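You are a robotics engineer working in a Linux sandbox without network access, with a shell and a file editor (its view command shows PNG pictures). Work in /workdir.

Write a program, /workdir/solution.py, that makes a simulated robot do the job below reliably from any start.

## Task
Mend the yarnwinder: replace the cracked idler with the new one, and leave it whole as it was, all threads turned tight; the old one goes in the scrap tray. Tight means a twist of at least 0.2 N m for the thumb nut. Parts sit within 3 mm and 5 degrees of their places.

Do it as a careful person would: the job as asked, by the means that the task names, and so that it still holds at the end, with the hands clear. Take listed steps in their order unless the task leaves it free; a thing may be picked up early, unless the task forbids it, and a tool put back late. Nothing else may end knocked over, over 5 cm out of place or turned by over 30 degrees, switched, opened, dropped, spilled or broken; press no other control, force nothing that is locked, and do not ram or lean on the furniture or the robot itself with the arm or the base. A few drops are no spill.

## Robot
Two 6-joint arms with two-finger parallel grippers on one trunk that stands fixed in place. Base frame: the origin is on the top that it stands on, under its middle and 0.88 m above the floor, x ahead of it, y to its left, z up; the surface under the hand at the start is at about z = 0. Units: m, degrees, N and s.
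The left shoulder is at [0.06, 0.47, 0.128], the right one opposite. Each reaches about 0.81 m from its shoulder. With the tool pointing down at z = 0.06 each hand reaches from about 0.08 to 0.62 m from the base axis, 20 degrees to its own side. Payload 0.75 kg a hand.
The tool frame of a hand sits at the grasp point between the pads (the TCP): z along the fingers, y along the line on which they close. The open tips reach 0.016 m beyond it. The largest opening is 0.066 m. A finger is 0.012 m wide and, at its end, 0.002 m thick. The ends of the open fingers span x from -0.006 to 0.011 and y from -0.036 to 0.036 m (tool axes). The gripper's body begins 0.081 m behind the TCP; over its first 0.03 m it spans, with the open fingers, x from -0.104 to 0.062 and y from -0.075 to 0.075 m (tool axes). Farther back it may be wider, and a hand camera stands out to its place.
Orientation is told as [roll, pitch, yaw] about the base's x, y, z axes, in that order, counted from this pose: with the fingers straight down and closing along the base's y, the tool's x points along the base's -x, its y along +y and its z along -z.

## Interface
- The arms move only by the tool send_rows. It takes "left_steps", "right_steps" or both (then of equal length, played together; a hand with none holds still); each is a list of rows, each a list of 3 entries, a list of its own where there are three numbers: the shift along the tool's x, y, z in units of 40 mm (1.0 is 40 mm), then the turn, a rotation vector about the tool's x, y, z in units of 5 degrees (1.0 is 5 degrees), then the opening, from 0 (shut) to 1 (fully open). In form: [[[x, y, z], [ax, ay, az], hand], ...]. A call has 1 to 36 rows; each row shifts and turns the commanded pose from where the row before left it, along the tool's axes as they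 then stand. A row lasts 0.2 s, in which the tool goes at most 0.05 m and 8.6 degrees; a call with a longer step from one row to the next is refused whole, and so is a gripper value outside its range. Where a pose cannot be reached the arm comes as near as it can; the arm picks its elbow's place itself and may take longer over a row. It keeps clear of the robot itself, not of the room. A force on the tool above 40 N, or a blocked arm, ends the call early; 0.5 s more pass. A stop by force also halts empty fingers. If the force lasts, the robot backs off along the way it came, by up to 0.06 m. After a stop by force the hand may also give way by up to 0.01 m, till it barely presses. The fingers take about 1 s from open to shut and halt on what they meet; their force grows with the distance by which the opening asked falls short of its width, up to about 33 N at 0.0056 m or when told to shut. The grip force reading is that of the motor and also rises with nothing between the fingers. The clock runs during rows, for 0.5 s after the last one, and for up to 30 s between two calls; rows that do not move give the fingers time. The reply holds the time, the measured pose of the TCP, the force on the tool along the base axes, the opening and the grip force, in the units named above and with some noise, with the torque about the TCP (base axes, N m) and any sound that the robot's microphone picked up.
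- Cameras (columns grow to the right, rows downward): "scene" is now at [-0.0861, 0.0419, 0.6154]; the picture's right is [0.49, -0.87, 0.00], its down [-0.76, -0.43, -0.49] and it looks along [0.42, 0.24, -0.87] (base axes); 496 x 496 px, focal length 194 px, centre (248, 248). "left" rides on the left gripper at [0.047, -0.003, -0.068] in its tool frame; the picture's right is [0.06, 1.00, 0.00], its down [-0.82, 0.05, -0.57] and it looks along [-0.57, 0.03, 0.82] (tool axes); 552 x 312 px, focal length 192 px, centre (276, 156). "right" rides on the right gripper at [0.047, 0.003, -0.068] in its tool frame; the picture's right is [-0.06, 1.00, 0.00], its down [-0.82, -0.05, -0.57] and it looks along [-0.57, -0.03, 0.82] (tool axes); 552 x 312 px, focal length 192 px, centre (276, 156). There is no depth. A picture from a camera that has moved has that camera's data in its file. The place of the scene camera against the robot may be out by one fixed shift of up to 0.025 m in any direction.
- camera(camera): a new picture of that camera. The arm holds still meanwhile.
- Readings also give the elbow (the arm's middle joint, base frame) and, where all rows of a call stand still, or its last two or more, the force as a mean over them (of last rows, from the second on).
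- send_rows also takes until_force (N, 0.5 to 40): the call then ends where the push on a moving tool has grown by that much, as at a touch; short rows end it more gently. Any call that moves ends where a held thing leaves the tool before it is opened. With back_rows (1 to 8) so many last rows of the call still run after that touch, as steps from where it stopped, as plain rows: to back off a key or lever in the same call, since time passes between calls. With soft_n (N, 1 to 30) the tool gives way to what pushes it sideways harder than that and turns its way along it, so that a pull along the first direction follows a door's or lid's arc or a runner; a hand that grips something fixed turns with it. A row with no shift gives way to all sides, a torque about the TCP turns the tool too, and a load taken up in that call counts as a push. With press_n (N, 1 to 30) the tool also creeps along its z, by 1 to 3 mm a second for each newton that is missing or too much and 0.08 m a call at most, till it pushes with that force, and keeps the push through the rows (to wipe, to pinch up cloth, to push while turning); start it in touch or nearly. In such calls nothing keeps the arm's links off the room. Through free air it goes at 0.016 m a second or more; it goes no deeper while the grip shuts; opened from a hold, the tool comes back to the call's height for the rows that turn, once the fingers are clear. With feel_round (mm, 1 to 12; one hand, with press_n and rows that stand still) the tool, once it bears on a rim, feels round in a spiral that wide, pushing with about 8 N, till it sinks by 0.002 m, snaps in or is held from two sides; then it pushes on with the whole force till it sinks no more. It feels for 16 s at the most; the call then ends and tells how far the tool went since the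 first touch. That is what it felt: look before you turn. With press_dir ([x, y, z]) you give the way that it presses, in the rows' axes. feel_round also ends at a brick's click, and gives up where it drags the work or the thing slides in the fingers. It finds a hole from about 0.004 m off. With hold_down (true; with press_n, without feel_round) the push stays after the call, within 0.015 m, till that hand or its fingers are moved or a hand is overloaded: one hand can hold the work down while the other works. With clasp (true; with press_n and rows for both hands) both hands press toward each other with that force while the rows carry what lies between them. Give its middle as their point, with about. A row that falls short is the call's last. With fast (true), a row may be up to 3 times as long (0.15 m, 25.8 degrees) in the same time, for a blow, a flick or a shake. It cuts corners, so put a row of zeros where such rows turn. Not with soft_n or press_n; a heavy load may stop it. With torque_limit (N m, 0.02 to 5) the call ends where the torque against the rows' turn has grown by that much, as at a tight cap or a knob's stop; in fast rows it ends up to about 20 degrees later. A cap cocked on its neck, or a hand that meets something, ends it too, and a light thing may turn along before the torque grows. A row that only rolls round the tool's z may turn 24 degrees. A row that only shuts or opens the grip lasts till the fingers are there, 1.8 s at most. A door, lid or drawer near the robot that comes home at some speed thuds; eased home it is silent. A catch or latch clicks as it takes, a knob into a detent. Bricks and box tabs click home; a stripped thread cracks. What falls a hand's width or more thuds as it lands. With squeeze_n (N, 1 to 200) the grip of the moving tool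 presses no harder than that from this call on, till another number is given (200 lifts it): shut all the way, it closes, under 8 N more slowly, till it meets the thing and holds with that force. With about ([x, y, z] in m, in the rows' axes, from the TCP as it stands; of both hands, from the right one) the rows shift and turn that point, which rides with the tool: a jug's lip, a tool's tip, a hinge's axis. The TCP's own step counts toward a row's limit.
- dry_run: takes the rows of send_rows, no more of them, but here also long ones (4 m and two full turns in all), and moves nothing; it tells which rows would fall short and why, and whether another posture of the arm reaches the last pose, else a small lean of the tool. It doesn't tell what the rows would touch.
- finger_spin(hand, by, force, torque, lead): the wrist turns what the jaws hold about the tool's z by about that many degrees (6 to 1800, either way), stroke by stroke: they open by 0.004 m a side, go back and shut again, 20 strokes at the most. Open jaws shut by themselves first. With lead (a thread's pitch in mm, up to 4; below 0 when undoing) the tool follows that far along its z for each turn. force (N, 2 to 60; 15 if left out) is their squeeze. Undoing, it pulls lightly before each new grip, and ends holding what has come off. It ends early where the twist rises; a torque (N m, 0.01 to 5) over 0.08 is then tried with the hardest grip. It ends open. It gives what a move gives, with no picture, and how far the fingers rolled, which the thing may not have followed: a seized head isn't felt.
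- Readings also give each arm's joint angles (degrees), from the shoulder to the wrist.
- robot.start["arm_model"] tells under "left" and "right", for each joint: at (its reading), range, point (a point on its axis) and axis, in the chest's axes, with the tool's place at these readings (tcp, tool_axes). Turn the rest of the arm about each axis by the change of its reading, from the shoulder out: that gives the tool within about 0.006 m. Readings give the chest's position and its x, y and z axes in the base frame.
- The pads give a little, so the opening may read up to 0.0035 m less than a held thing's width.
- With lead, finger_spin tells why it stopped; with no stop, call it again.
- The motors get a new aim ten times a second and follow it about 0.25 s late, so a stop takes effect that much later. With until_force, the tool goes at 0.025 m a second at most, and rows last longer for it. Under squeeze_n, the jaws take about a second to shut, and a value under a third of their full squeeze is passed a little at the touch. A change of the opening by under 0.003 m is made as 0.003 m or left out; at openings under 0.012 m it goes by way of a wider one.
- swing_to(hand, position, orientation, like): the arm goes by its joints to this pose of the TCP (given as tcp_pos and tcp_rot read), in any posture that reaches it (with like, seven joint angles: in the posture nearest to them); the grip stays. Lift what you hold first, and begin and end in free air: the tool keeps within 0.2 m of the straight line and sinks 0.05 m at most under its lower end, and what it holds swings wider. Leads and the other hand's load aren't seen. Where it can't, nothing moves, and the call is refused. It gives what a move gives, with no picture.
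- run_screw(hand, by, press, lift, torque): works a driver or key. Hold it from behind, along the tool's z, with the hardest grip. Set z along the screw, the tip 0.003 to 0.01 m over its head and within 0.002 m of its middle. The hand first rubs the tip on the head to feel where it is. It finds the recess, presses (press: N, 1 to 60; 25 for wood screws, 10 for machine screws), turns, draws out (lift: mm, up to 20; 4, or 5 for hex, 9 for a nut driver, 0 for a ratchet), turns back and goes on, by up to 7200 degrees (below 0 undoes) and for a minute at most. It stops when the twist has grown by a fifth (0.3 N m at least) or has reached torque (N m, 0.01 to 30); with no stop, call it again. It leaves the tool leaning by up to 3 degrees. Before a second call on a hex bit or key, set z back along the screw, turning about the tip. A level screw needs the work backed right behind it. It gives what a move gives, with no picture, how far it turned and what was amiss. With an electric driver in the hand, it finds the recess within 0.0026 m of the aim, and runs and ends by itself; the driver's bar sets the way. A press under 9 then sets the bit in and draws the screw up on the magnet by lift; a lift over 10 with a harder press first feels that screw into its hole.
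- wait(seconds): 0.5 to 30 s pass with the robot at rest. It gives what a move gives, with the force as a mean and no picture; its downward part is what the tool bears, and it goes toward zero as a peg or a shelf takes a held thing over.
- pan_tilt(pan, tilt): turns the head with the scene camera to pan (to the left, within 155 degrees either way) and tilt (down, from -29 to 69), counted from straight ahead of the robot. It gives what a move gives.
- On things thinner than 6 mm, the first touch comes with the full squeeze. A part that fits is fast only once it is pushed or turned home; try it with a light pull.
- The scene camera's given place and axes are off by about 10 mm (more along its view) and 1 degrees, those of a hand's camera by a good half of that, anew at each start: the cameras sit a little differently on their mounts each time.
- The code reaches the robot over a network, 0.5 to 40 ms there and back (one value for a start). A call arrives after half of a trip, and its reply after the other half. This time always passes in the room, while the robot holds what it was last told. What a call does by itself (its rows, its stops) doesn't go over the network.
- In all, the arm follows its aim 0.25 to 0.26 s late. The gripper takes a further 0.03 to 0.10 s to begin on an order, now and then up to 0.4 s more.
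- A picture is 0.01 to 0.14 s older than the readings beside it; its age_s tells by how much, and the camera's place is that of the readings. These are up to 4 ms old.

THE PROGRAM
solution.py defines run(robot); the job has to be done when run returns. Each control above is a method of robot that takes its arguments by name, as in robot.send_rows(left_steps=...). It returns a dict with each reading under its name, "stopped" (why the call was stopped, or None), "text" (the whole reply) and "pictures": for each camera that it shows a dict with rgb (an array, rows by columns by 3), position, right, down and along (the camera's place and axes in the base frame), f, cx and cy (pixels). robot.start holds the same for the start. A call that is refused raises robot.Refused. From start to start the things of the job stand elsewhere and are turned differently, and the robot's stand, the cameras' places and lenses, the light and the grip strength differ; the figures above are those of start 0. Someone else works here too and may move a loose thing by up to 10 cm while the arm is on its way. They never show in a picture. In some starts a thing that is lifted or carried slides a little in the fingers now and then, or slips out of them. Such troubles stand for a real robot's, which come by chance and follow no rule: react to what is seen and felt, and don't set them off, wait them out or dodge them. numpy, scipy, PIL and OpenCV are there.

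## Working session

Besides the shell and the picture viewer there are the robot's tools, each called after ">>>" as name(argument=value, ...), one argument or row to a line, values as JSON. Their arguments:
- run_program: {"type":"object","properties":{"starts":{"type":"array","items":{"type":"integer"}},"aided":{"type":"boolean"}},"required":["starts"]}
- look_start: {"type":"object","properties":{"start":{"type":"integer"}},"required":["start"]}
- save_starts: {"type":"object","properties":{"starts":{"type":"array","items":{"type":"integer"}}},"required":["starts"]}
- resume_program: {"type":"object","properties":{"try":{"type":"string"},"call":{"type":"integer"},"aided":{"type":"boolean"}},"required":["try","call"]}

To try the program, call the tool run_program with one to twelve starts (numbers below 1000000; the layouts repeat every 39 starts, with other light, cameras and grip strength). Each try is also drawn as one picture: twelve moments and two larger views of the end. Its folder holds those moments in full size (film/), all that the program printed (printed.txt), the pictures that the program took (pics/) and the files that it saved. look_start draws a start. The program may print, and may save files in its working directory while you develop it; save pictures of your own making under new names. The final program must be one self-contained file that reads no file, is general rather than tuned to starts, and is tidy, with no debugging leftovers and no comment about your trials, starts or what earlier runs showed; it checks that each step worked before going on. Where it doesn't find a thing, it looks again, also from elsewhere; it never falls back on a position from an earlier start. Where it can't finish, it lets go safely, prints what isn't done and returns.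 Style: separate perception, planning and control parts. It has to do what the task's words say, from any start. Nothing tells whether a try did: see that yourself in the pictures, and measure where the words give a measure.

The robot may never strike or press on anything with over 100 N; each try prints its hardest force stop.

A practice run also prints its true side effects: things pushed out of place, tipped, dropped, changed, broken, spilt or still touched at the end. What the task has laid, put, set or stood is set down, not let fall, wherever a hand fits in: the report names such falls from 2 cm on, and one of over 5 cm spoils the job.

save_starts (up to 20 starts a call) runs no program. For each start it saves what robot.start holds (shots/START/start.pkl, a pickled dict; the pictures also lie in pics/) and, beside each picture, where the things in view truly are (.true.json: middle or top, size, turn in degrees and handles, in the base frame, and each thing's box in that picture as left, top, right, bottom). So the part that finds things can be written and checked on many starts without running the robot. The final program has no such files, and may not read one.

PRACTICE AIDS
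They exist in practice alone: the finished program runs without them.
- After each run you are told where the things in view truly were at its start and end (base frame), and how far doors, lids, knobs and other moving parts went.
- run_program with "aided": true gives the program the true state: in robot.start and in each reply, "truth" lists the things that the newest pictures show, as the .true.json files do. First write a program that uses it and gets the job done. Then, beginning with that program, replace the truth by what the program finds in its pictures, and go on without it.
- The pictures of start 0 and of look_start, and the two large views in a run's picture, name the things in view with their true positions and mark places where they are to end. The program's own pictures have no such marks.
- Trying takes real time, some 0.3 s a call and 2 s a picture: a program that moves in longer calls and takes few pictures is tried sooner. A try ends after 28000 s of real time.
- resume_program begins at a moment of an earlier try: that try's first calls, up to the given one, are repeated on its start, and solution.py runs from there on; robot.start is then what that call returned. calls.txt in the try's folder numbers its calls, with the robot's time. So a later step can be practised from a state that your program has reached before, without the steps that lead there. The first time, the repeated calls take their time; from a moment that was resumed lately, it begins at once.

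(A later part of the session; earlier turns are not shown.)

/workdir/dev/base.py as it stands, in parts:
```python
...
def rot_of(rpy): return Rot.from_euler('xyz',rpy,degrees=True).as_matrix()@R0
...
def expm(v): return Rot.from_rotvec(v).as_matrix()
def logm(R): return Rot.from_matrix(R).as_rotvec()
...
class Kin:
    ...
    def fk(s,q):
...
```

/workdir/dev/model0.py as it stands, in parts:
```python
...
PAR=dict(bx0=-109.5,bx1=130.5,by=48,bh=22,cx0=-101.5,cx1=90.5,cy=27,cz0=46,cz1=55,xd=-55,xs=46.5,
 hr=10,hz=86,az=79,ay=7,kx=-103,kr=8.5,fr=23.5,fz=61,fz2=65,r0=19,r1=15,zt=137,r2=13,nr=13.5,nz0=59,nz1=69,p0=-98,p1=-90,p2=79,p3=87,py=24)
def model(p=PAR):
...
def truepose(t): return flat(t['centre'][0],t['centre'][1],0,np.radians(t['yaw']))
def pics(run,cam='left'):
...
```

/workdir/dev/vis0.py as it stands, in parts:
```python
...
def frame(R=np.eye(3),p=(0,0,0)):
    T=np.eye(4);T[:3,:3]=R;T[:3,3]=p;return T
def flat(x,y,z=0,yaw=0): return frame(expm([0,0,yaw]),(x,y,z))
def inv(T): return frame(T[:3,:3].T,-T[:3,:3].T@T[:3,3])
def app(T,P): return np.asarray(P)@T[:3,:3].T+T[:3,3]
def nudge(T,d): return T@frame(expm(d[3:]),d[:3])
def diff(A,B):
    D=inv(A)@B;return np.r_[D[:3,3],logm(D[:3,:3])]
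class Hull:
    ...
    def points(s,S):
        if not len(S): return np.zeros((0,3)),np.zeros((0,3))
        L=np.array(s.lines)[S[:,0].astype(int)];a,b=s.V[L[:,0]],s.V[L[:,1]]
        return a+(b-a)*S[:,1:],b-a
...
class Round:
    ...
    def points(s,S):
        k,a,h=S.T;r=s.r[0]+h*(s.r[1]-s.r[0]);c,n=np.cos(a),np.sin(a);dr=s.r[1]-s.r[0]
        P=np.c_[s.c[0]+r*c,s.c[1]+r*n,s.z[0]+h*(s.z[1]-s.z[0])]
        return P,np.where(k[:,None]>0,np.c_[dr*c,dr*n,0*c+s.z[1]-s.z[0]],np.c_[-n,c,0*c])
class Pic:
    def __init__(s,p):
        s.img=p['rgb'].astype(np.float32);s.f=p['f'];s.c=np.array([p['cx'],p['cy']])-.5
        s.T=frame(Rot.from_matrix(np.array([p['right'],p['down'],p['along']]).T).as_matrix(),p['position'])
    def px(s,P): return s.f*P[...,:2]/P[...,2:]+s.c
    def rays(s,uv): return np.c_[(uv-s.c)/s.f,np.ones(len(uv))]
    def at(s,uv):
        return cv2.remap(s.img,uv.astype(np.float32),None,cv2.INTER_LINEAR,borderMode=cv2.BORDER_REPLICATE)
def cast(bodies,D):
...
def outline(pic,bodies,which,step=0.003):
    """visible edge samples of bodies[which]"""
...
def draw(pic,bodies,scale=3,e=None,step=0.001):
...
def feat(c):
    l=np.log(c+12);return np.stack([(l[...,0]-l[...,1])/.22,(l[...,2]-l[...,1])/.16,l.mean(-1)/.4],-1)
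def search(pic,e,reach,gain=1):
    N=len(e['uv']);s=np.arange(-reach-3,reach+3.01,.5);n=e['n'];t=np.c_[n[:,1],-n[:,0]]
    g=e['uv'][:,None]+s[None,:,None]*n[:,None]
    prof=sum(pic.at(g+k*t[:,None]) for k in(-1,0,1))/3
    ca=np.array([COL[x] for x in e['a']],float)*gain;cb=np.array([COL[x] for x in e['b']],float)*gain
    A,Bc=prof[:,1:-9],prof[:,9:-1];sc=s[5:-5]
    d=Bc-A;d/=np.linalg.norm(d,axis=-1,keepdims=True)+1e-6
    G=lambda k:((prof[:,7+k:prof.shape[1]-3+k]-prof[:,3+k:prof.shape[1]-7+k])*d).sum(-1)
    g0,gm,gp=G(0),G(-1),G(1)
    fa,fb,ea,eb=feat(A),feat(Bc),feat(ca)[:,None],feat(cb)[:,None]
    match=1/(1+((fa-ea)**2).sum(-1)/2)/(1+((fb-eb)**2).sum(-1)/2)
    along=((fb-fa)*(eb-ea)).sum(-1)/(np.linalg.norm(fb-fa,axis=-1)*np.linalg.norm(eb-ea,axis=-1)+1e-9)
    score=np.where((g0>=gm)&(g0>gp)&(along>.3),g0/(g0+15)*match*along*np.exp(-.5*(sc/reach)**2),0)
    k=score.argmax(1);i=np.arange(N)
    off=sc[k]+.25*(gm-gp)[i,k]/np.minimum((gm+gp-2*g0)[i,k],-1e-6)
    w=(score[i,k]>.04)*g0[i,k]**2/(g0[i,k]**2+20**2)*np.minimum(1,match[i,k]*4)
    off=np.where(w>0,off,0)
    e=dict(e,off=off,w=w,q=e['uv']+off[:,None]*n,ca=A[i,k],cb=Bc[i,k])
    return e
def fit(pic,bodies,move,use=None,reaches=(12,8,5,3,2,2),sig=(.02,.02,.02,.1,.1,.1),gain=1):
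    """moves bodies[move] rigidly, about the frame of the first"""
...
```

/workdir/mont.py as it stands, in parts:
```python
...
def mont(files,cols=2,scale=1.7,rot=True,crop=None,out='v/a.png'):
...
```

View /workdir/v/a.png

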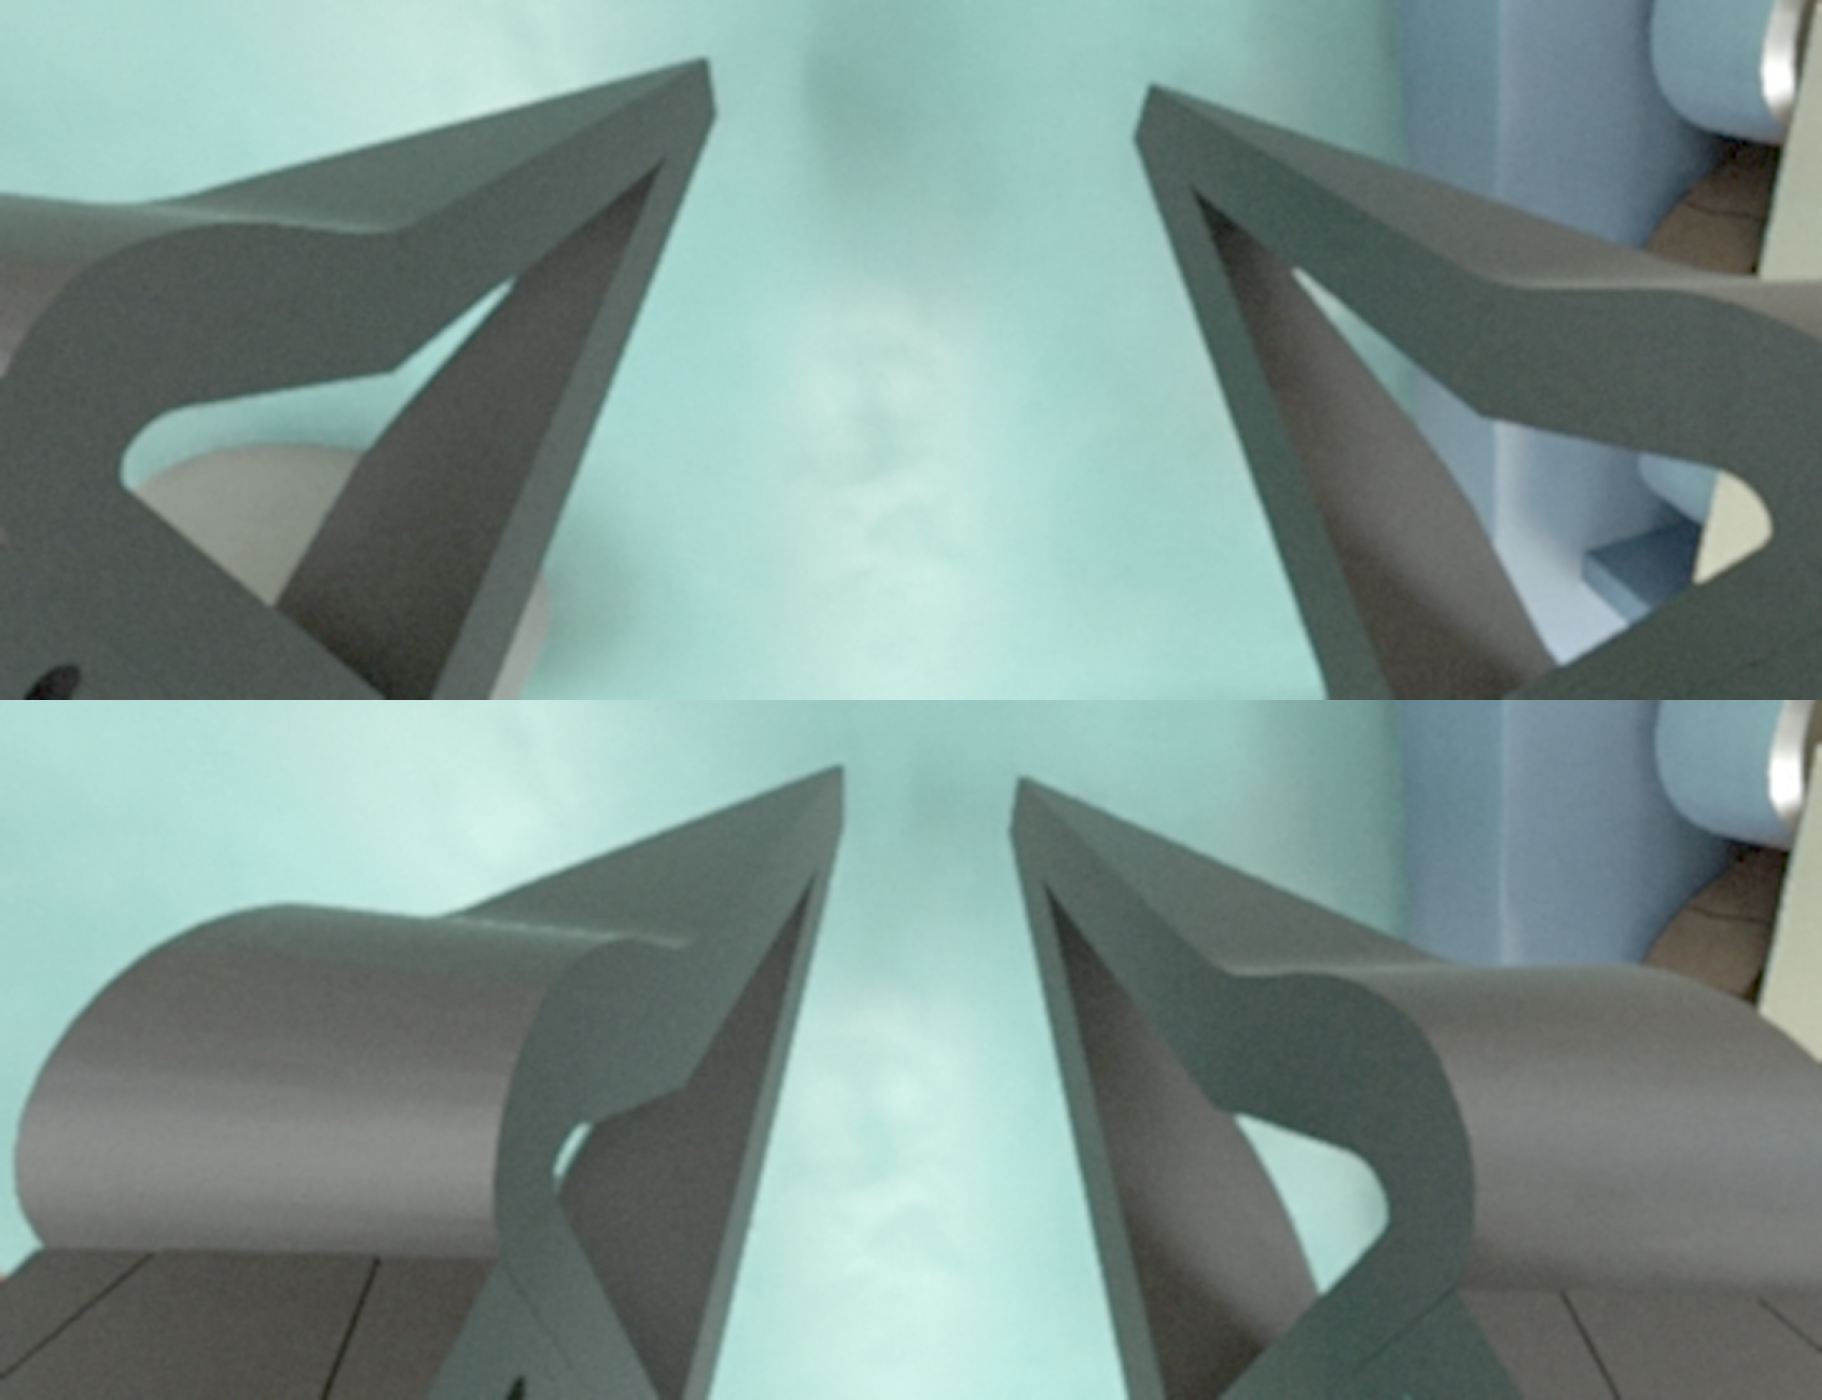

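```bash
cd /workdir && cat >> dev/model0.py <<'E'
FP=dict(ax=5.,ay=.3,az=16.,bx=-5.,by=.3,bz=16.,cx=-29.,cy=6.2,dx=16.,dy=17.,a2=1.6)
def fingers(w,p=FP):
    out=[]
    for g in(-1,1):
        V=[(p['ax'],p['ay'],p['az']),(p['bx'],p['by'],p['bz']),(p['cx'],p['cy'],-47),(p['ax'],p['ay']+p['a2'],p['az']),(p['dx'],p['dy'],-30),(p['bx'],p['by']+p['a2'],p['bz']),(p['cx'],25,-47),(p['dx'],5,-30),(14,7,-60),(14,25,-60)]
        out.append(Hull([(x,g*(y+w*500),z) for x,y,z in V],[(0,1),(1,2),(3,4)],'finger'))
        out.append(Hull([(x,g*(y+w*500),z) for x,z in [(14,-28),(24,-41),(28,-50),(26,-60),(8,-60)] for y in (5,24)],[],'finger'))
    return out
X0=frame(Rot.from_matrix([[0.0599,-0.817,-0.5735],[0.9982,0.0491,0.0343],[0.0002,-0.5745,0.8185]]).as_matrix(),(0.0467,-0.0032,-0.0687))
E
cat > t3.py <<'E'
import sys;sys.path.insert(0,'dev')
from model0 import *
from mont import mont
from scipy.optimize import least_squares
P,log=pics('006')
P=P[1:6]
groups=[P]
for i in range(40):
    s=pickle.load(open(f'shots/{i}/start.pkl','rb'));p=Pic(s['pictures']['left']);p.r=s;groups.append([p])
import vis0
def srch(p,T,fp,reach):
    b=[(T,fingers(p.r['left_width'],fp))]
    e=outline(p,b,[0],0.0015)
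    N=len(e['uv']);s=np.arange(-reach-3,reach+3.01,.5);n=e['n']*np.where(e['a']=='finger',1,-1)[:,None];e['n']=n
    g=p.at(e['uv'][:,None]+s[None,:,None]*n[:,None]).mean(-1)
    G=g[:,4:]-g[:,:-4];sc=s[2:-2];ins=g[:,:-4]
    sco=(G/(G+20+1e-3))*(G>0)*(ins<70)*np.exp(-.5*(sc/reach)**2);pk=(G[:,1:-1]>=G[:,:-2])&(G[:,1:-1]>G[:,2:])
    k=(sco[:,1:-1]*pk).argmax(1)+1;i=np.arange(N)
    off=sc[k]+.25*(G[i,k-1]-G[i,k+1])/np.minimum(G[i,k-1]+G[i,k+1]-2*G[i,k],-1e-6)
    e['w']=(G[i,k]>25)*pk[i,k-1]*1.;e['q']=e['uv']+np.where(e['w']>0,off,0)[:,None]*n
    return e
fp=dict(FP);keys=list(fp);ds=[np.zeros(6) for g in groups]
sig=np.array([.003]*3+[.006]*3)
def res(p,T,fp,e):
    F=fingers(p.r['left_width'],fp);r=np.zeros(len(e['w']))
    for k in(0,2):
        m=e['K']==k;Pt=app(T,F[k].points(e['S'][m][:,:2])[0]);r[m]=((e['q'][m]-p.px(Pt))*e['n'][m]).sum(1)
    return r
for it,reach in enumerate([25,16,12,8,6,4,3,2,2,2,2]):
    nk=len(keys);H=np.zeros((nk+6*len(groups),)*2);g_=np.zeros(len(H));allr=[]
    for gi,g in enumerate(groups):
        for p in g:
            T=inv(nudge(X0,ds[gi]));e=srch(p,T,fp,reach);r=res(p,T,fp,e);J=[]
            for k in keys: J.append((res(p,T,dict(fp,**{k:fp[k]+.01}),e)-r)/.01)
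            for k in range(6): J.append((res(p,inv(nudge(X0,ds[gi]+1e-5*np.eye(6)[k])),fp,e)-r)/1e-5)
            J=np.array(J).T;w=e['w']/(1+(r/max(.5,reach/2.5))**2)**2/1.**2;ix=np.r_[:nk,nk+6*gi:nk+6*gi+6]
            H[np.ix_(ix,ix)]+=J.T@(J*w[:,None]);g_[ix]-=J.T@(w*r);allr+=list(r[e['w']>0])
        ix=np.r_[nk+6*gi:nk+6*gi+6];H[ix,ix]+=1/sig**2;g_[ix]-=ds[gi]/sig**2
    for j,k in enumerate(keys):
        s=.01 if k in('az','bz') and 0 else (1e-2 if it<2 else 5);H[j,j]+=1/s**2;g_[j]-=(fp[k]-FP[k])/s**2
    x=np.linalg.solve(H,g_)
    for j,k in enumerate(keys): fp[k]+=x[j]
    for gi in range(len(groups)): ds[gi]=ds[gi]+x[nk+6*gi:nk+6*gi+6]
    print(reach,np.median(np.abs(allr)).round(2),{k:round(float(v),2) for k,v in fp.items()})
D=np.array(ds);D[:,:3]*=1000;D[:,3:]*=57.3
print(D[:9].round(2),D[1:].mean(0),D[1:].std(0),np.abs(D).max(0))
pickle.dump((fp,ds),open('dev/fp.pkl','wb'))
mont([draw(p,[(inv(nudge(X0,ds[gi])),fingers(p.r['left_width'],fp))],3)[280:] for gi,p in[(0,P[0]),(0,P[3])]],1,1,False)
E
python3 t3.py
```

```text
25 6.39 {'ax': 5.02, 'ay': 0.3, 'az': 16.01, 'bx': -5.01, 'by': 0.29, 'bz': 16.0, 'cx': -28.98, 'cy': 6.23, 'dx': 15.97, 'dy': 16.99, 'a2': 1.61}
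16 0.74 {'ax': 5.01, 'ay': 0.28, 'az': 16.02, 'bx': -5.0, 'by': 0.27, 'bz': 16.01, 'cx': -28.96, 'cy': 6.28, 'dx': 15.95, 'dy': 16.99, 'a2': 1.61}
12 0.38 {'ax': 5.8, 'ay': 0.12, 'az': 17.43, 'bx': -3.87, 'by': 0.14, 'bz': 17.49, 'cx': -27.9, 'cy': 6.59, 'dx': 15.52, 'dy': 22.34, 'a2': 2.33}
8 0.2 {'ax': 5.76, 'ay': 0.13, 'az': 17.58, 'bx': -3.87, 'by': 0.11, 'bz': 17.58, 'cx': -27.64, 'cy': 6.62, 'dx': 15.27, 'dy': 23.16, 'a2': 2.34}
6 0.13 {'ax': 5.84, 'ay': 0.08, 'az': 17.43, 'bx': -3.85, 'by': 0.11, 'bz': 17.54, 'cx': -27.41, 'cy': 6.57, 'dx': 15.39, 'dy': 22.9, 'a2': 2.31}
4 0.11 {'ax': 6.03, 'ay': 0.07, 'az': 16.91, 'bx': -3.63, 'by': 0.08, 'bz': 16.98, 'cx': -27.03, 'cy': 6.51, 'dx': 15.47, 'dy': 22.65, 'a2': 2.21}
3 0.11 {'ax': 6.11, 'ay': 0.09, 'az': 16.84, 'bx': -3.58, 'by': 0.07, 'bz': 16.84, 'cx': -26.96, 'cy': 6.51, 'dx': 15.45, 'dy': 22.67, 'a2': 2.02}
2 0.11 {'ax': 6.13, 'ay': 0.07, 'az': 16.75, 'bx': -3.57, 'by': 0.08, 'bz': 16.83, 'cx': -26.87, 'cy': 6.47, 'dx': 15.44, 'dy': 22.71, 'a2': 2.07}
2 0.11 {'ax': 6.15, 'ay': 0.05, 'az': 16.69, 'bx': -3.56, 'by': 0.08, 'bz': 16.8, 'cx': -26.85, 'cy': 6.46, 'dx': 15.44, 'dy': 22.7, 'a2': 2.1}
2 0.11 {'ax': 6.15, 'ay': 0.05, 'az': 16.67, 'bx': -3.56, 'by': 0.08, 'bz': 16.8, 'cx': -26.87, 'cy': 6.47, 'dx': 15.44, 'dy': 22.7, 'a2': 2.11}
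2 0.11 {'ax': 6.15, 'ay': 0.04, 'az': 16.64, 'bx': -3.55, 'by': 0.08, 'bz': 16.78, 'cx': -26.85, 'cy': 6.47, 'dx': 15.45, 'dy': 22.68, 'a2': 2.14}
[[ -2.26   1.47  -1.53   0.28  -0.04  -0.  ]
 [ -2.29   1.34  -1.43   0.18  -0.03  -0.05]
 [  1.89   3.64   6.07   0.32   0.46  -0.1 ]
 [ -8.84  -1.73 -11.49  -0.18   0.01   0.18]
 [  3.59   1.94  -6.64  -0.12   0.43   0.53]
 [ -0.6   -1.45   2.51  -0.22   0.06   0.07]
 [ -3.24  -0.13  -7.23  -0.08  -0.09  -0.31]
 [ -4.11  -2.73  -1.72   0.11  -0.03   0.87]
 [  2.29  -1.39  -2.6    0.43   0.17   0.47]] [ 0.0057  0.0074  0.0358 -0.0139  0.1496 -0.0329] [3.7987 3.3436 5.0808 0.2577 0.2433 0.3271] [ 8.8441  6.8558 11.4903  0.5828  0.6319  0.8747]
```

View /workdir/v/a.png

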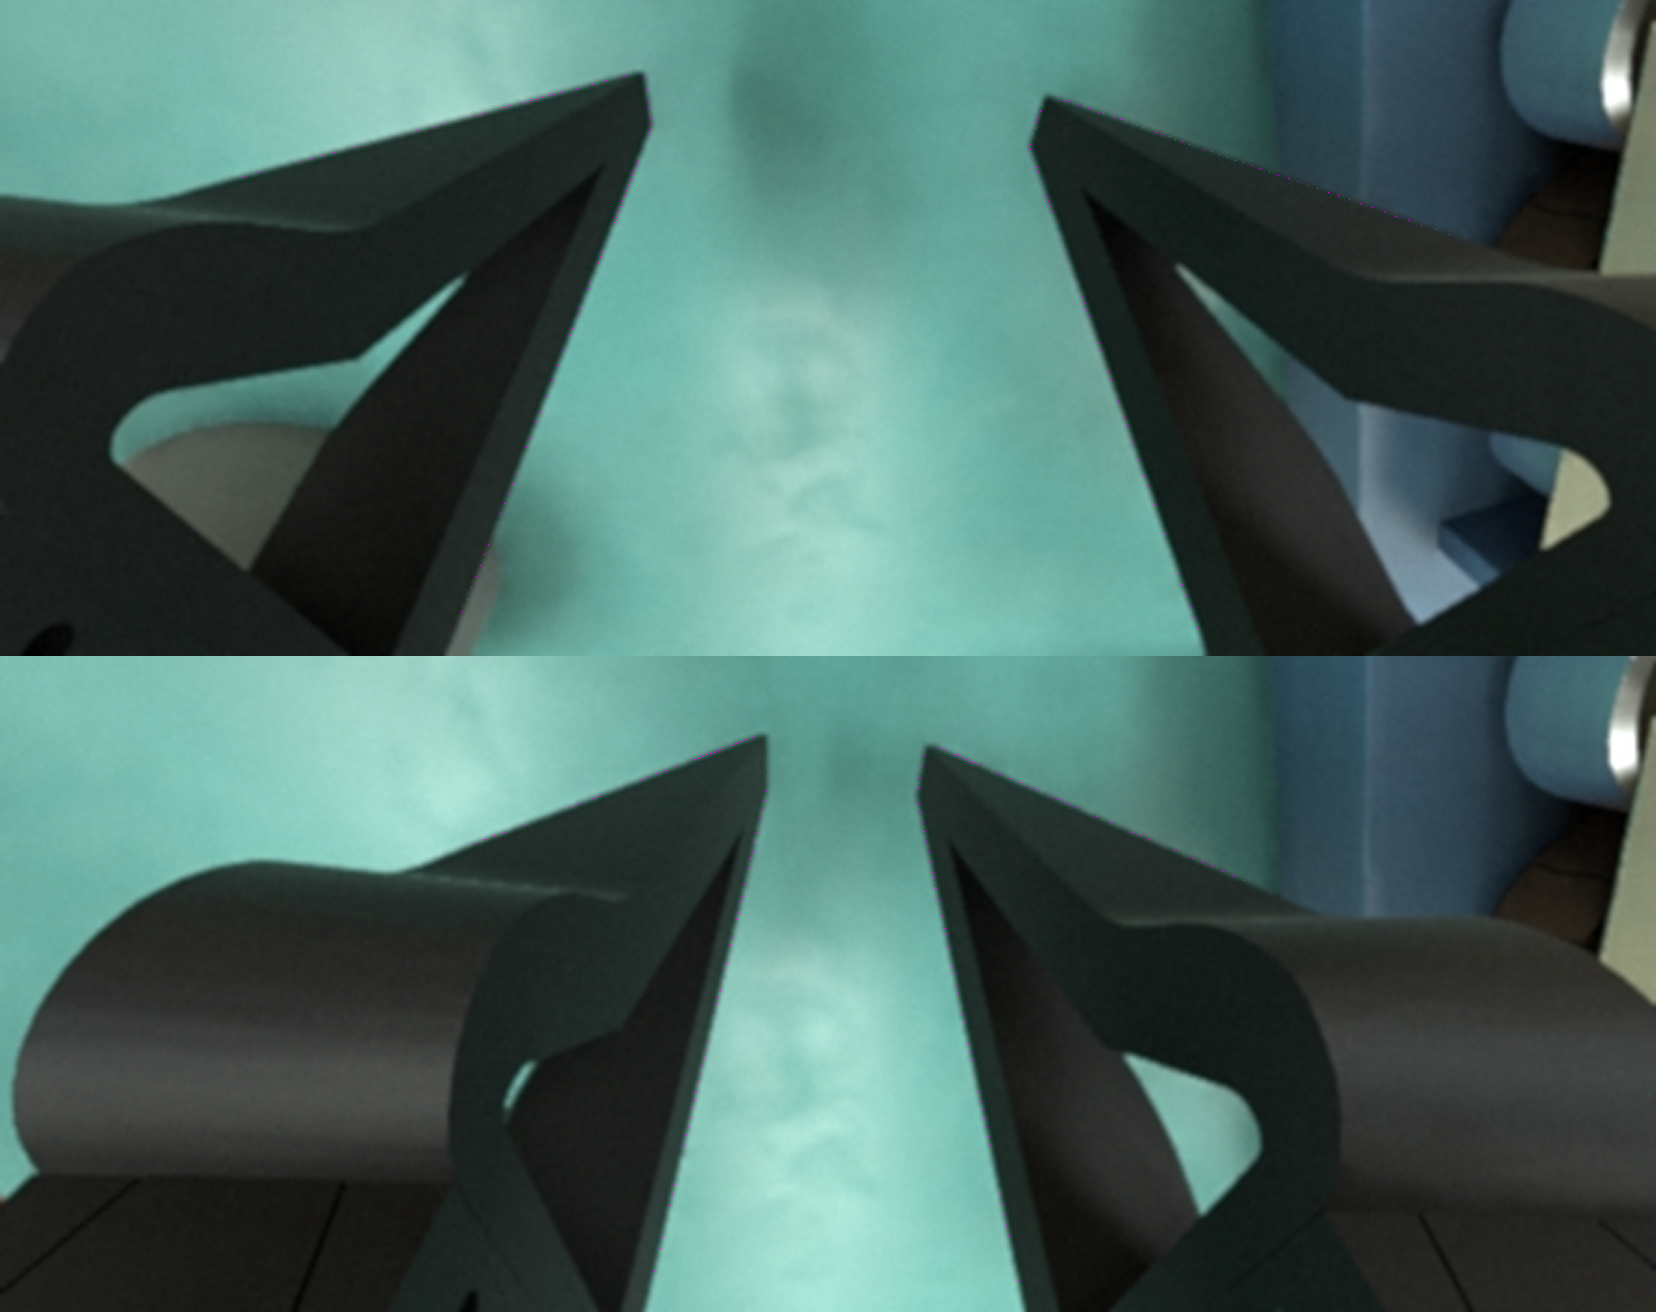

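```bash
cd /workdir && cat >> dev/model0.py <<'E'
FP.update(pickle.load(open('/workdir/dev/fp.pkl','rb'))[0])
def bundle(views,model,par,free,iters=4,sig=2.,show=True):
    """views: list of (pic, [(T,name)...] , groups) ; all bodies of a view but the fingers move together"""
    par=dict(par);par0=dict(par)
    for it in range(iters):
        M=model(par);Ms=[model(dict(par,**{k:par[k]+.01})) for k in free];nk=len(free)
        Hs=np.zeros((nk,nk));gs=np.zeros(nk);allr=[]
        for v in views:
            p=v['pic'];b=[(v['T'],M[k]) for k in v['names']]+v['extra'];ix=list(range(len(v['names'])))
            b,e=fit(p,b,ix,reaches=(4,3,2,2) if it else (12,8,5,3,2,2));v['T']=T=b[0][0];v['e']=e;v['b']=b
            def res(MM,T):
                r=np.zeros(len(e['w']))
                for bi,name in enumerate(v['names']):
                    for k,s in enumerate(MM[name]):
                        m=(e['B']==bi)&(e['K']==k)
                        if m.any(): r[m]=((e['q'][m]-p.px(app(T,s.points(e['S'][m][:,:2 if isinstance(s,Hull) else 3])[0])))*e['n'][m]).sum(1)
                return r
            r=res(M,T);J=np.array([(res(m,T)-r)/.01 for m in Ms]+[(res(M,nudge(T,1e-5*d))-r)/1e-5 for d in np.eye(6)]).T
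            w=e['w']/(1+(r/.7)**2)**2/.5**2;H=J.T@(J*w[:,None]);g=-J.T@(w*r);Hi=np.linalg.inv(H[nk:,nk:]+np.eye(6)*100)
            Hs+=H[:nk,:nk]-H[:nk,nk:]@Hi@H[nk:,:nk];gs+=g[:nk]-H[:nk,nk:]@Hi@g[nk:];allr+=list(r[e['w']>.2])
        x=np.linalg.solve(Hs+np.eye(nk)/sig**2,gs-np.array([par[k]-par0[k] for k in free])/sig**2)
        if it<iters-1:
            for k,d in zip(free,x): par[k]+=d
    sd=np.sqrt(np.diag(np.linalg.inv(Hs+np.eye(nk)/sig**2)))
    if show: print('med',np.median(np.abs(allr)).round(3),' '.join(f'{k}={par[k]:.2f}({s:.2f})' for k,s in zip(free,sd)))
    return par
E
cat > t4.py <<'E'
import sys;sys.path.insert(0,'dev')
from model0 import *
from scipy.optimize import least_squares
fp,ds=pickle.load(open('dev/fp.pkl','rb'));X=nudge(X0,ds[0])
P,log=pics('006');P=P[8:]+pics('004')[0][2:3]+pics('004')[0][7:]+pics('005')[0][1:]
T={t['name']:t for t in log[0][2]['truth']};W=truepose(T['thumb nut'])
views=[]
for p in P:
    c=p.T.copy();c[:3,:3]=expm(np.radians([3.7,-2,-.7]))@c[:3,:3]
    views.append(dict(pic=p,T=inv(c)@W,names=['base','cover','crank','cone','nut'],extra=[(inv(X),fingers(p.r['left_width']))]))
free=[k for k in PAR if k not in('bx0','bx1','cz1','kx','kr','fz2')]
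par=bundle(views,model,PAR,free,6)
K=Kin(log[0][2]['arm_model']['left'])
D=[]
for v in views:
    r=v['pic'].r;q=K.ik(np.array(r['left_tcp_pos']),rot_of(r['left_tcp_rot']),qof(r));tool=W@inv(v['T'])@inv(X)
    qt=K.ik(tool[:3,3],tool[:3,:3],q);D.append((q,v['T'],v['e']['H']))
    print(v['pic'].i,round(v['e']['w'].sum()),np.degrees(q).round(0),((tool[:3,3]-r['left_tcp_pos'])*1000).round(1),np.degrees(logm(tool[:3,:3]@rot_of(r['left_tcp_rot']).T)).round(2),np.degrees(qt-q).round(2))
pickle.dump((D,W,X,K,par),open('dev/d0.pkl','wb'))
E
python3 t4.py
```

```text
Traceback (most recent call last):
  File "/workdir/t4.py", line 5, in <module>
    P,log=pics('006');P=P[8:]+pics('004')[0][2:3]+pics('004')[0][7:]+pics('005')[0][1:]
                              ~~~~^^^^^^^
  File "/workdir/dev/model0.py", line 17, in pics
    for i,(n,kw,r) in enumerate(log):
          ^^^^^^^^
ValueError: too many values to unpack (expected 3)
```

```bash
cd /workdir && sed -i "s/+pics('004')\[0\]\[2:3\]+pics('004')\[0\]\[7:\]//" t4.py && python3 t4.py
```

```text
med 0.173 by=48.13(0.03) bh=23.62(0.08) cx0=-101.90(0.06) cx1=90.88(0.09) cy=27.44(0.02) cz0=45.30(0.08) xd=-55.51(0.06) xs=47.02(0.07) hr=10.67(0.03) hz=86.17(0.10) az=79.92(0.17) ay=6.65(0.04) fr=23.86(0.04) fz=59.93(0.22) r0=18.23(0.09) r1=14.89(0.04) zt=136.13(0.23) r2=12.16(0.03) nr=13.19(0.03) nz0=58.67(0.14) nz1=68.37(0.13) p0=-97.15(0.23) p1=-90.00(1.06) p2=79.10(0.75) p3=87.00(1.92) py=24.73(0.52)
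28 297 [ 57.  16.  74.  -1.  90. -12.] [ 4.6  5.1 -1. ] [ 3.65 -2.26 -0.3 ] [ 0.89  0.98 -1.11 -3.85  2.03  0.5 ]
30 300 [57. 16. 74. -1. 90. 17.] [ 3.7  3.9 -1.5] [ 3.75 -2.35 -0.4 ] [ 1.12  1.12 -1.22 -3.98  2.03  0.63]
32 324 [ 57.  16.  74.  -1.  90. -42.] [ 5.7  4.9 -1.4] [ 3.8  -2.18 -0.34] [ 0.79  1.26 -1.45 -3.88  2.23  0.35]
34 277 [57. 16. 74. -1. 90. 57.] [ 3.1  2.9 -1.5] [ 3.73 -2.54 -0.4 ] [ 1.32  1.13 -1.24 -4.13  1.94  0.84]
36 320 [ 57.  16.  74.  -0.  90. -82.] [ 7.   4.5 -1.2] [ 3.93 -2.25 -0.38] [ 0.74  1.53 -1.89 -4.01  2.46  0.26]
38 322 [ 58.  23.  64.  -3. 103. -12.] [4.5 4.6 0.7] [ 3.54 -2.48 -0.07] [ 0.89  0.99 -1.29 -3.9   2.03  0.46]
40 240 [ 56.  11.  84.   2.  77. -13.] [ 4.1  5.6 -2.8] [ 3.65 -2.08 -0.78] [ 0.85  0.85 -0.79 -3.82  1.83  0.39]
42 349 [ 53.  -1.  98.  -0.  84. -16.] [ 5.2  6.4 -0.3] [ 3.89 -2.04 -0.82] [ 0.96  0.86 -0.81 -3.97  1.88  0.56]
44 393 [ 53.  -1. 104.  -0.  77. -16.] [ 5.3  7.1 -0.3] [ 3.86 -1.95 -1.18] [ 0.83  0.77 -0.74 -3.95  1.91  0.48]
46 342 [ 55.   7.  94.  -0.  79. -14.] [ 4.8  6.3 -0.7] [ 3.77 -2.03 -1.11] [ 0.85  0.82 -0.83 -3.88  1.96  0.43]
48 333 [ 55.   7.  91.  -0.  82. -14.] [ 4.9  6.  -0.9] [ 3.74 -2.05 -0.96] [ 0.86  0.88 -0.86 -3.84  1.9   0.41]
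50 328 [62.  7. 92. -0. 83. -7.] [ 6.2  5.8 -1.3] [ 3.5  -2.51 -0.96] [ 0.78  0.89 -0.76 -3.86  1.85  0.38]
52 297 [ 48.  10.  87.  -0.  84. -21.] [ 3.7  5.7 -0.5] [ 4.04 -1.9  -0.74] [ 1.09  0.84 -0.92 -4.09  1.9   0.73]
54 305 [68. 14. 82. -0. 85. 89.] [ 4.7  2.4 -2.1] [ 3.19 -3.15 -0.83] [ 1.2   1.2  -1.17 -4.08  1.86  0.66]
56 241 [69. 17. 92. -0. 71. 90.] [ 4.1  3.3 -1.9] [ 3.21 -2.94 -1.54] [ 1.15  1.05 -1.07 -4.06  2.    0.79]
58 223 [ 69.   9. 105.  -1.  67.  90.] [ 4.5  4.1 -1.1] [ 2.68 -2.83 -2.14] [ 1.07  0.61 -0.47 -3.89  1.38  0.47]
60 210 [68. 27. 77. -0. 76. 90.] [ 4.1  2.9 -2.4] [ 3.12 -2.79 -1.29] [ 0.98  1.2  -1.38 -3.81  2.12  0.53]
62 292 [69. 26. 64. -0. 91. 90.] [ 4.4  1.7 -2.6] [ 3.26 -3.07 -0.39] [ 1.09  1.6  -1.94 -4.01  2.32  0.65]
64 183 [ 58.  29.  58.  -1.  93. -11.] [ 4.   4.6 -1.6] [ 3.48 -2.41 -0.21] [ 0.88  1.05 -1.32 -3.87  2.01  0.36]
3 279 [ 56.  16.  77.  -1.  88. -12.] [ 4.3  6.2 -0.7] [ 3.82 -2.18 -0.14] [ 0.87  0.85 -0.99 -3.89  2.17  0.82]
68 284 [ 57.  17.  77.  -0.  87. -12.] [ 4.6  5.5 -1.2] [ 3.74 -2.27 -0.66] [ 0.88  0.94 -1.02 -3.92  2.01  0.45]
```

```bash
cd /workdir && python3 - <<'E'
s=open('dev/vis0.py').read()
s=s.replace("""s.img=p['rgb'].astype(np.float32);""","""s.img=p['rgb'].astype(np.float32);s.lin=(s.img/255)**GAM[0];""")
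s=s.replace("cv2.remap(s.img,","cv2.remap(s.lin,")
s=s.replace("class Pic:","GAM=[float(os.environ.get('GAM',2.2))]\ndef tone(c): return 255*c**(1/GAM[0])\nclass Pic:")
s=s.replace("""    fa,fb,ea,eb=feat(A),feat(Bc)""","""    A,Bc=tone(A),tone(Bc);con=np.linalg.norm(A-Bc,axis=-1)*g0/(np.linalg.norm(prof[:,1:-9]-prof[:,9:-1],axis=-1)+1e-6)
    fa,fb,ea,eb=feat(A),feat(Bc)""")
s=s.replace("g0/(g0+15)*match","con/(np.abs(con)+15)*match").replace("g0[i,k]**2/(g0[i,k]**2+20**2)","con[i,k]**2/(con[i,k]**2+20**2)")
open('dev/vis0.py','w').write(s)
s=open('t3.py').read()
s=s.replace("G=g[:,4:]-g[:,:-4];sc=s[2:-2];ins=g[:,:-4]","G=(g[:,4:]-g[:,:-4])*400;sc=s[2:-2];ins=tone(g[:,:-4])-25").replace("print(reach,","if it==10: print(reach,").replace("print(D[:9].round(2),","print(D[:1].round(2),")
open('t3.py','w').write(s)
E
python3 t3.py && cat >> t4.py <<'E'
def resid(x):
    out=[]
    for q,T,H in D:
        p,R,_=K.fk(q+x[:6]);pred=inv(frame(R,p)@nudge(np.eye(4),x[6:12])@X)@W@flat(*x[12:14],0,x[14])
        d=diff(T,pred);C=np.linalg.inv(H)+np.diag([.0002]*3+[.001]*3)**2
        out.append(np.linalg.cholesky(np.linalg.inv(C)).T@d)
        if show: print((d[:3]*1000).round(2),np.degrees(d[3:]).round(2))
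    return np.r_[np.concatenate(out),x[:6]/.05,x[6:9]/.002,x[9:12]/.005,x[12:14]/.0004,x[14]/.005]
show=0;s=least_squares(resid,np.zeros(15),x_scale=1e-3);x=s.x;print(np.degrees(x[:6]),x[6:9]*1000,np.degrees(x[9:12]),x[12:14]*1000,np.degrees(x[14]),np.std(s.fun));show=1;resid(x)
E
sed -i 's/^    print(v\[/    0 and print(v[/' t4.py; python3 t4.py
```

```text
2 0.1 {'ax': 6.21, 'ay': -0.06, 'az': 16.86, 'bx': -3.5, 'by': -0.11, 'bz': 16.83, 'cx': -26.9, 'cy': 6.4, 'dx': 15.51, 'dy': 22.84, 'a2': 2.26}
[[-2.31  1.44 -1.68  0.22 -0.01 -0.04]] [ 0.1116 -0.0305  0.0418 -0.0117  0.1267 -0.0025] [3.7539 3.4196 4.9979 0.247  0.246  0.3462] [ 8.9434  6.8855 11.7754  0.5805  0.5787  0.8892]
med 0.165 by=48.10(0.03) bh=23.98(0.08) cx0=-101.79(0.07) cx1=90.71(0.09) cy=27.20(0.02) cz0=45.57(0.08) xd=-55.54(0.06) xs=47.02(0.07) hr=10.88(0.03) hz=86.31(0.10) az=79.79(0.17) ay=6.81(0.04) fr=23.80(0.04) fz=60.21(0.23) r0=17.97(0.09) r1=14.80(0.04) zt=135.98(0.23) r2=12.05(0.03) nr=13.50(0.03) nz0=58.64(0.15) nz1=68.37(0.12) p0=-96.84(0.26) p1=-88.41(2.00) p2=78.86(0.89) p3=87.00(2.00) py=24.48(0.70)
[ 0.8754  0.7825  0.1176 -3.942   0.9909  0.6609] [ 1.6667 -0.3792 -4.3047] [ 0.0526  0.057  -0.0067] [-2.4093 -0.5735] 0.17692707368261867 1.3475313809845044
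[ 0.11 -0.25  0.63] [-0.03 -0.06  0.02]
[ 0.25 -0.33  0.18] [ 0.08  0.05 -0.07]
[ 0.17 -0.18  0.22] [-0.08  0.1  -0.01]
[ 0.09 -0.14  0.24] [ 0.2   0.   -0.08]
[0.12 0.22 0.31] [ 0.02  0.17 -0.03]
[-0.09 -0.06  1.04] [-0.03 -0.17  0.03]
[ 0.63 -0.03  0.04] [-0.01 -0.04 -0.06]
[-0.2  -0.24 -0.24] [ 0.02  0.04 -0.01]
[-0.36  0.49 -0.2 ] [0.06 0.02 0.05]
[-0.2   0.08  0.1 ] [-0.02  0.02  0.02]
[ 0.02 -0.29 -0.08] [-0.05 -0.02 -0.03]
[-0.36  0.19 -0.76] [-0.03  0.05 -0.01]
[0.39 0.13 0.34] [ 0.24 -0.04  0.04]
[-0.06  0.03 -0.31] [ 0.24  0.02 -0.15]
[-0.39  0.3  -0.25] [ 0.17  0.13 -0.  ]
[-0.05  0.28 -0.54] [ 0.15 -0.17 -0.21]
[ 0.21  0.47 -0.34] [0.09 0.04 0.07]
[ 0.23  0.3  -0.19] [ 0.15  0.07 -0.04]
[0.81 0.26 0.66] [-0.02 -0.12 -0.08]
[-1.13  0.05  0.79] [0.02 0.09 0.4 ]
[-0.04  0.2   0.14] [ 0.02 -0.02 -0.02]
```

```bash
cd /workdir && cat > t5.py <<'E'
import sys;sys.path.insert(0,'dev')
from model0 import *
for run in('005','006'):
    _,log=pics(run);st=log[0][2];K=Kin(st['arm_model']['left'])
    p=np.array(st['left_tcp_pos']);R=rot_of(st['left_tcp_rot']);E=[];F=[];Js=[]
    for n,kw,r in log[1:]:
        if n=='send_rows' and 'left_steps' in kw:
            for s,a,w in kw['left_steps']: p=p+R@np.array(s)*.04;R=R@expm(np.radians(5)*np.array(a))
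        if 'clock' not in r: continue
        q=K.ik(np.array(r['left_tcp_pos']),rot_of(r['left_tcp_rot']),qof(r));E.append(K.ik(p,R,q)-q);F.append(np.r_[r['left_ft_force'],r['left_torque']]);Js.append(K.fk(q)[2])
    E,F,Js=map(np.array,(E,F,Js))
    # F = J^-T (k*e + c)
    A=np.array([np.c_[np.linalg.inv(J).T*e,np.linalg.inv(J).T] for J,e in zip(Js,E)])
    for nm,rows in(('force',slice(0,3)),('torque',slice(3,6))):
        a=A[:,rows].reshape(-1,12);b=F[:,rows].ravel();x=np.linalg.lstsq(a,b,rcond=1e-6)[0];print(run,nm,x.round(2),'res',(a@x-b).reshape(-1,3).std(0),'of',F[:,rows].std(0))
    print(np.degrees(np.percentile(E,[0,10,50,90,100],axis=0)).round(2))
E
python3 t5.py
```

```text
005 force [  -72.53  -191.62  -202.96 -8494.13   -12.85   -40.33   -31.33    16.07    17.36    65.59    18.02    31.05] res [2.4076 3.6158 2.8292] of [ 7.5664 11.4941  5.8454]
005 torque [ 16.    -8.49   1.56 -17.64 -60.23  -8.17  -0.44  -8.28   2.56  -0.11   6.54  -0.02] res [0.1524 0.1031 0.024 ] of [0.3028 0.194  0.0348]
[[-0.38 -1.81 -0.9   0.21 -0.23 -0.38]
 [-0.31 -1.45 -0.77  0.41 -0.14 -0.3 ]
 [-0.15 -1.05 -0.2   0.47  0.06 -0.18]
 [ 0.14  0.31  0.33  0.52  0.41  0.13]
 [ 0.22  0.43  0.6   0.57  0.53  0.29]]
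006 force [-295.76  -89.32 -105.57  757.43   26.32   98.98    3.82 -309.93 -309.04   55.92 -309.94   -2.79] res [4.4342 8.175  3.9848] of [ 5.4122 11.2264  5.8316]
006 torque [-20.59   4.85  -7.93   0.71 -12.33  -2.36  -0.09  -1.22   0.32   0.01   0.97  -0.01] res [0.2615 0.1392 0.0352] of [0.3264 0.1511 0.0427]
[[-0.76 -1.97 -1.26  0.16 -0.59 -1.  ]
 [-0.33 -1.61 -0.71  0.26 -0.31 -0.45]
 [-0.05 -0.   -0.14  0.64  0.05 -0.29]
 [ 0.12  0.34  0.2   0.98  0.31  0.24]
 [ 0.34  0.68  0.88  1.01  0.75  0.42]]
```

```bash
cd /workdir && cat > t5.py <<'E'
import sys;sys.path.insert(0,'dev')
from model0 import *
from scipy.optimize import least_squares
_,log=pics('005');st=log[0][2];K=Kin(st['arm_model']['left'])
p=np.array(st['left_tcp_pos']);R=rot_of(st['left_tcp_rot']);E=[];F=[];Js=[];Q=[]
for n,kw,r in log[1:]:
    if n=='send_rows' and 'left_steps' in kw:
        for s,a,w in kw['left_steps']: p=p+R@np.array(s)*.04;R=R@expm(np.radians(5)*np.array(a))
    if 'clock' not in r: continue
    q=K.ik(np.array(r['left_tcp_pos']),rot_of(r['left_tcp_rot']),qof(r));Q.append(q);E.append(K.ik(p,R,q)-q);F.append(np.r_[r['left_ft_force'],r['left_torque']]);Js.append(K.fk(q)[2])
E,F,Js,Q=[np.array(x)[2:] for x in (E,F,Js,Q)]
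A=np.c_[np.degrees(E),np.ones(len(E))]
for sgn in (1,-1):
  tau=np.array([J.T@(f*[1,1,1,sgn,sgn,sgn]) for J,f in zip(Js,F)])
  x=np.linalg.lstsq(A,tau,rcond=None)[0];print(x.T.round(2),(A@x-tau).std(0))
x=np.linalg.lstsq(A,F,rcond=None)[0];print(x.T.round(2),(A@x-F).std(0))
print(np.linalg.inv(Js[0]).T.round(2))
print(Js[0].round(3))
E
python3 t5.py
```

```text
[[-0.81  0.07  0.3  -1.49  0.58 -0.91  0.57]
 [-1.41  0.08 -4.24 -3.36 -1.4  -1.57  1.2 ]
 [-1.89  3.44 -7.35 -3.74 -1.57 -4.13  2.43]
 [-0.42  0.04  0.1  -1.02  0.26 -0.52  0.35]
 [ 0.03  2.52 -3.42 -0.49 -1.23 -2.61  1.02]
 [-0.03  0.   -0.01  0.02 -0.03 -0.12 -0.02]] [0.264  0.5288 1.1778 0.1174 0.5891 0.0228]
[[-0.84  0.08  0.28 -1.45  0.5  -1.17  0.53]
 [-3.76  0.51 -4.56 -5.37  0.42 -0.81  2.03]
 [-4.23  3.88 -7.68 -5.75  0.25 -3.37  3.26]
 [-0.35  0.06  0.1  -0.33  0.23 -0.46  0.16]
 [-2.31  2.95 -3.74 -2.5   0.59 -1.84  1.85]
 [ 0.03 -0.01  0.01 -0.02  0.03  0.12  0.02]] [0.2777 0.79   1.428  0.1324 0.8222 0.0228]
[[  4.7   -7.68   9.46   6.56  -0.18   8.17  -4.81]
 [ -3.58  11.31 -15.42  -4.59  -1.82  -8.25   5.32]
 [  6.59  -2.36  12.24  11.04   1.62   4.03  -4.78]
 [  1.    -0.18   0.14   1.03  -0.77  -0.31  -0.4 ]
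 [  0.62  -0.13   0.09   0.27  -0.48  -0.23  -0.15]
 [ -0.02   0.    -0.01   0.02  -0.04  -0.13  -0.02]] [2.0143 2.9688 1.8708 0.1211 0.0815 0.023 ]
[[-1.9   1.98 -2.9  -0.01  0.9  -1.91]
 [-1.26 -2.99  4.38 -0.01 -1.4  -1.24]
 [-0.   -0.17 -3.09  0.    3.26 -0.03]
 [ 0.25  0.6  -0.87 -0.55  1.11  0.27]
 [-0.38  0.4  -0.58  0.83  0.73 -0.43]
 [-0.    0.01 -0.01  0.01  0.01  1.  ]]
[[-0.364  0.032 -0.118 -0.166 -0.11   0.   ]
 [-0.243 -0.049  0.178 -0.11   0.167 -0.   ]
 [-0.    -0.438 -0.299 -0.002  0.001  0.   ]
 [ 0.     0.834  0.834 -0.551  0.834 -0.005]
 [ 0.     0.552  0.552  0.833  0.552 -0.01 ]
 [-1.     0.    -0.     0.047  0.01   1.   ]]
```

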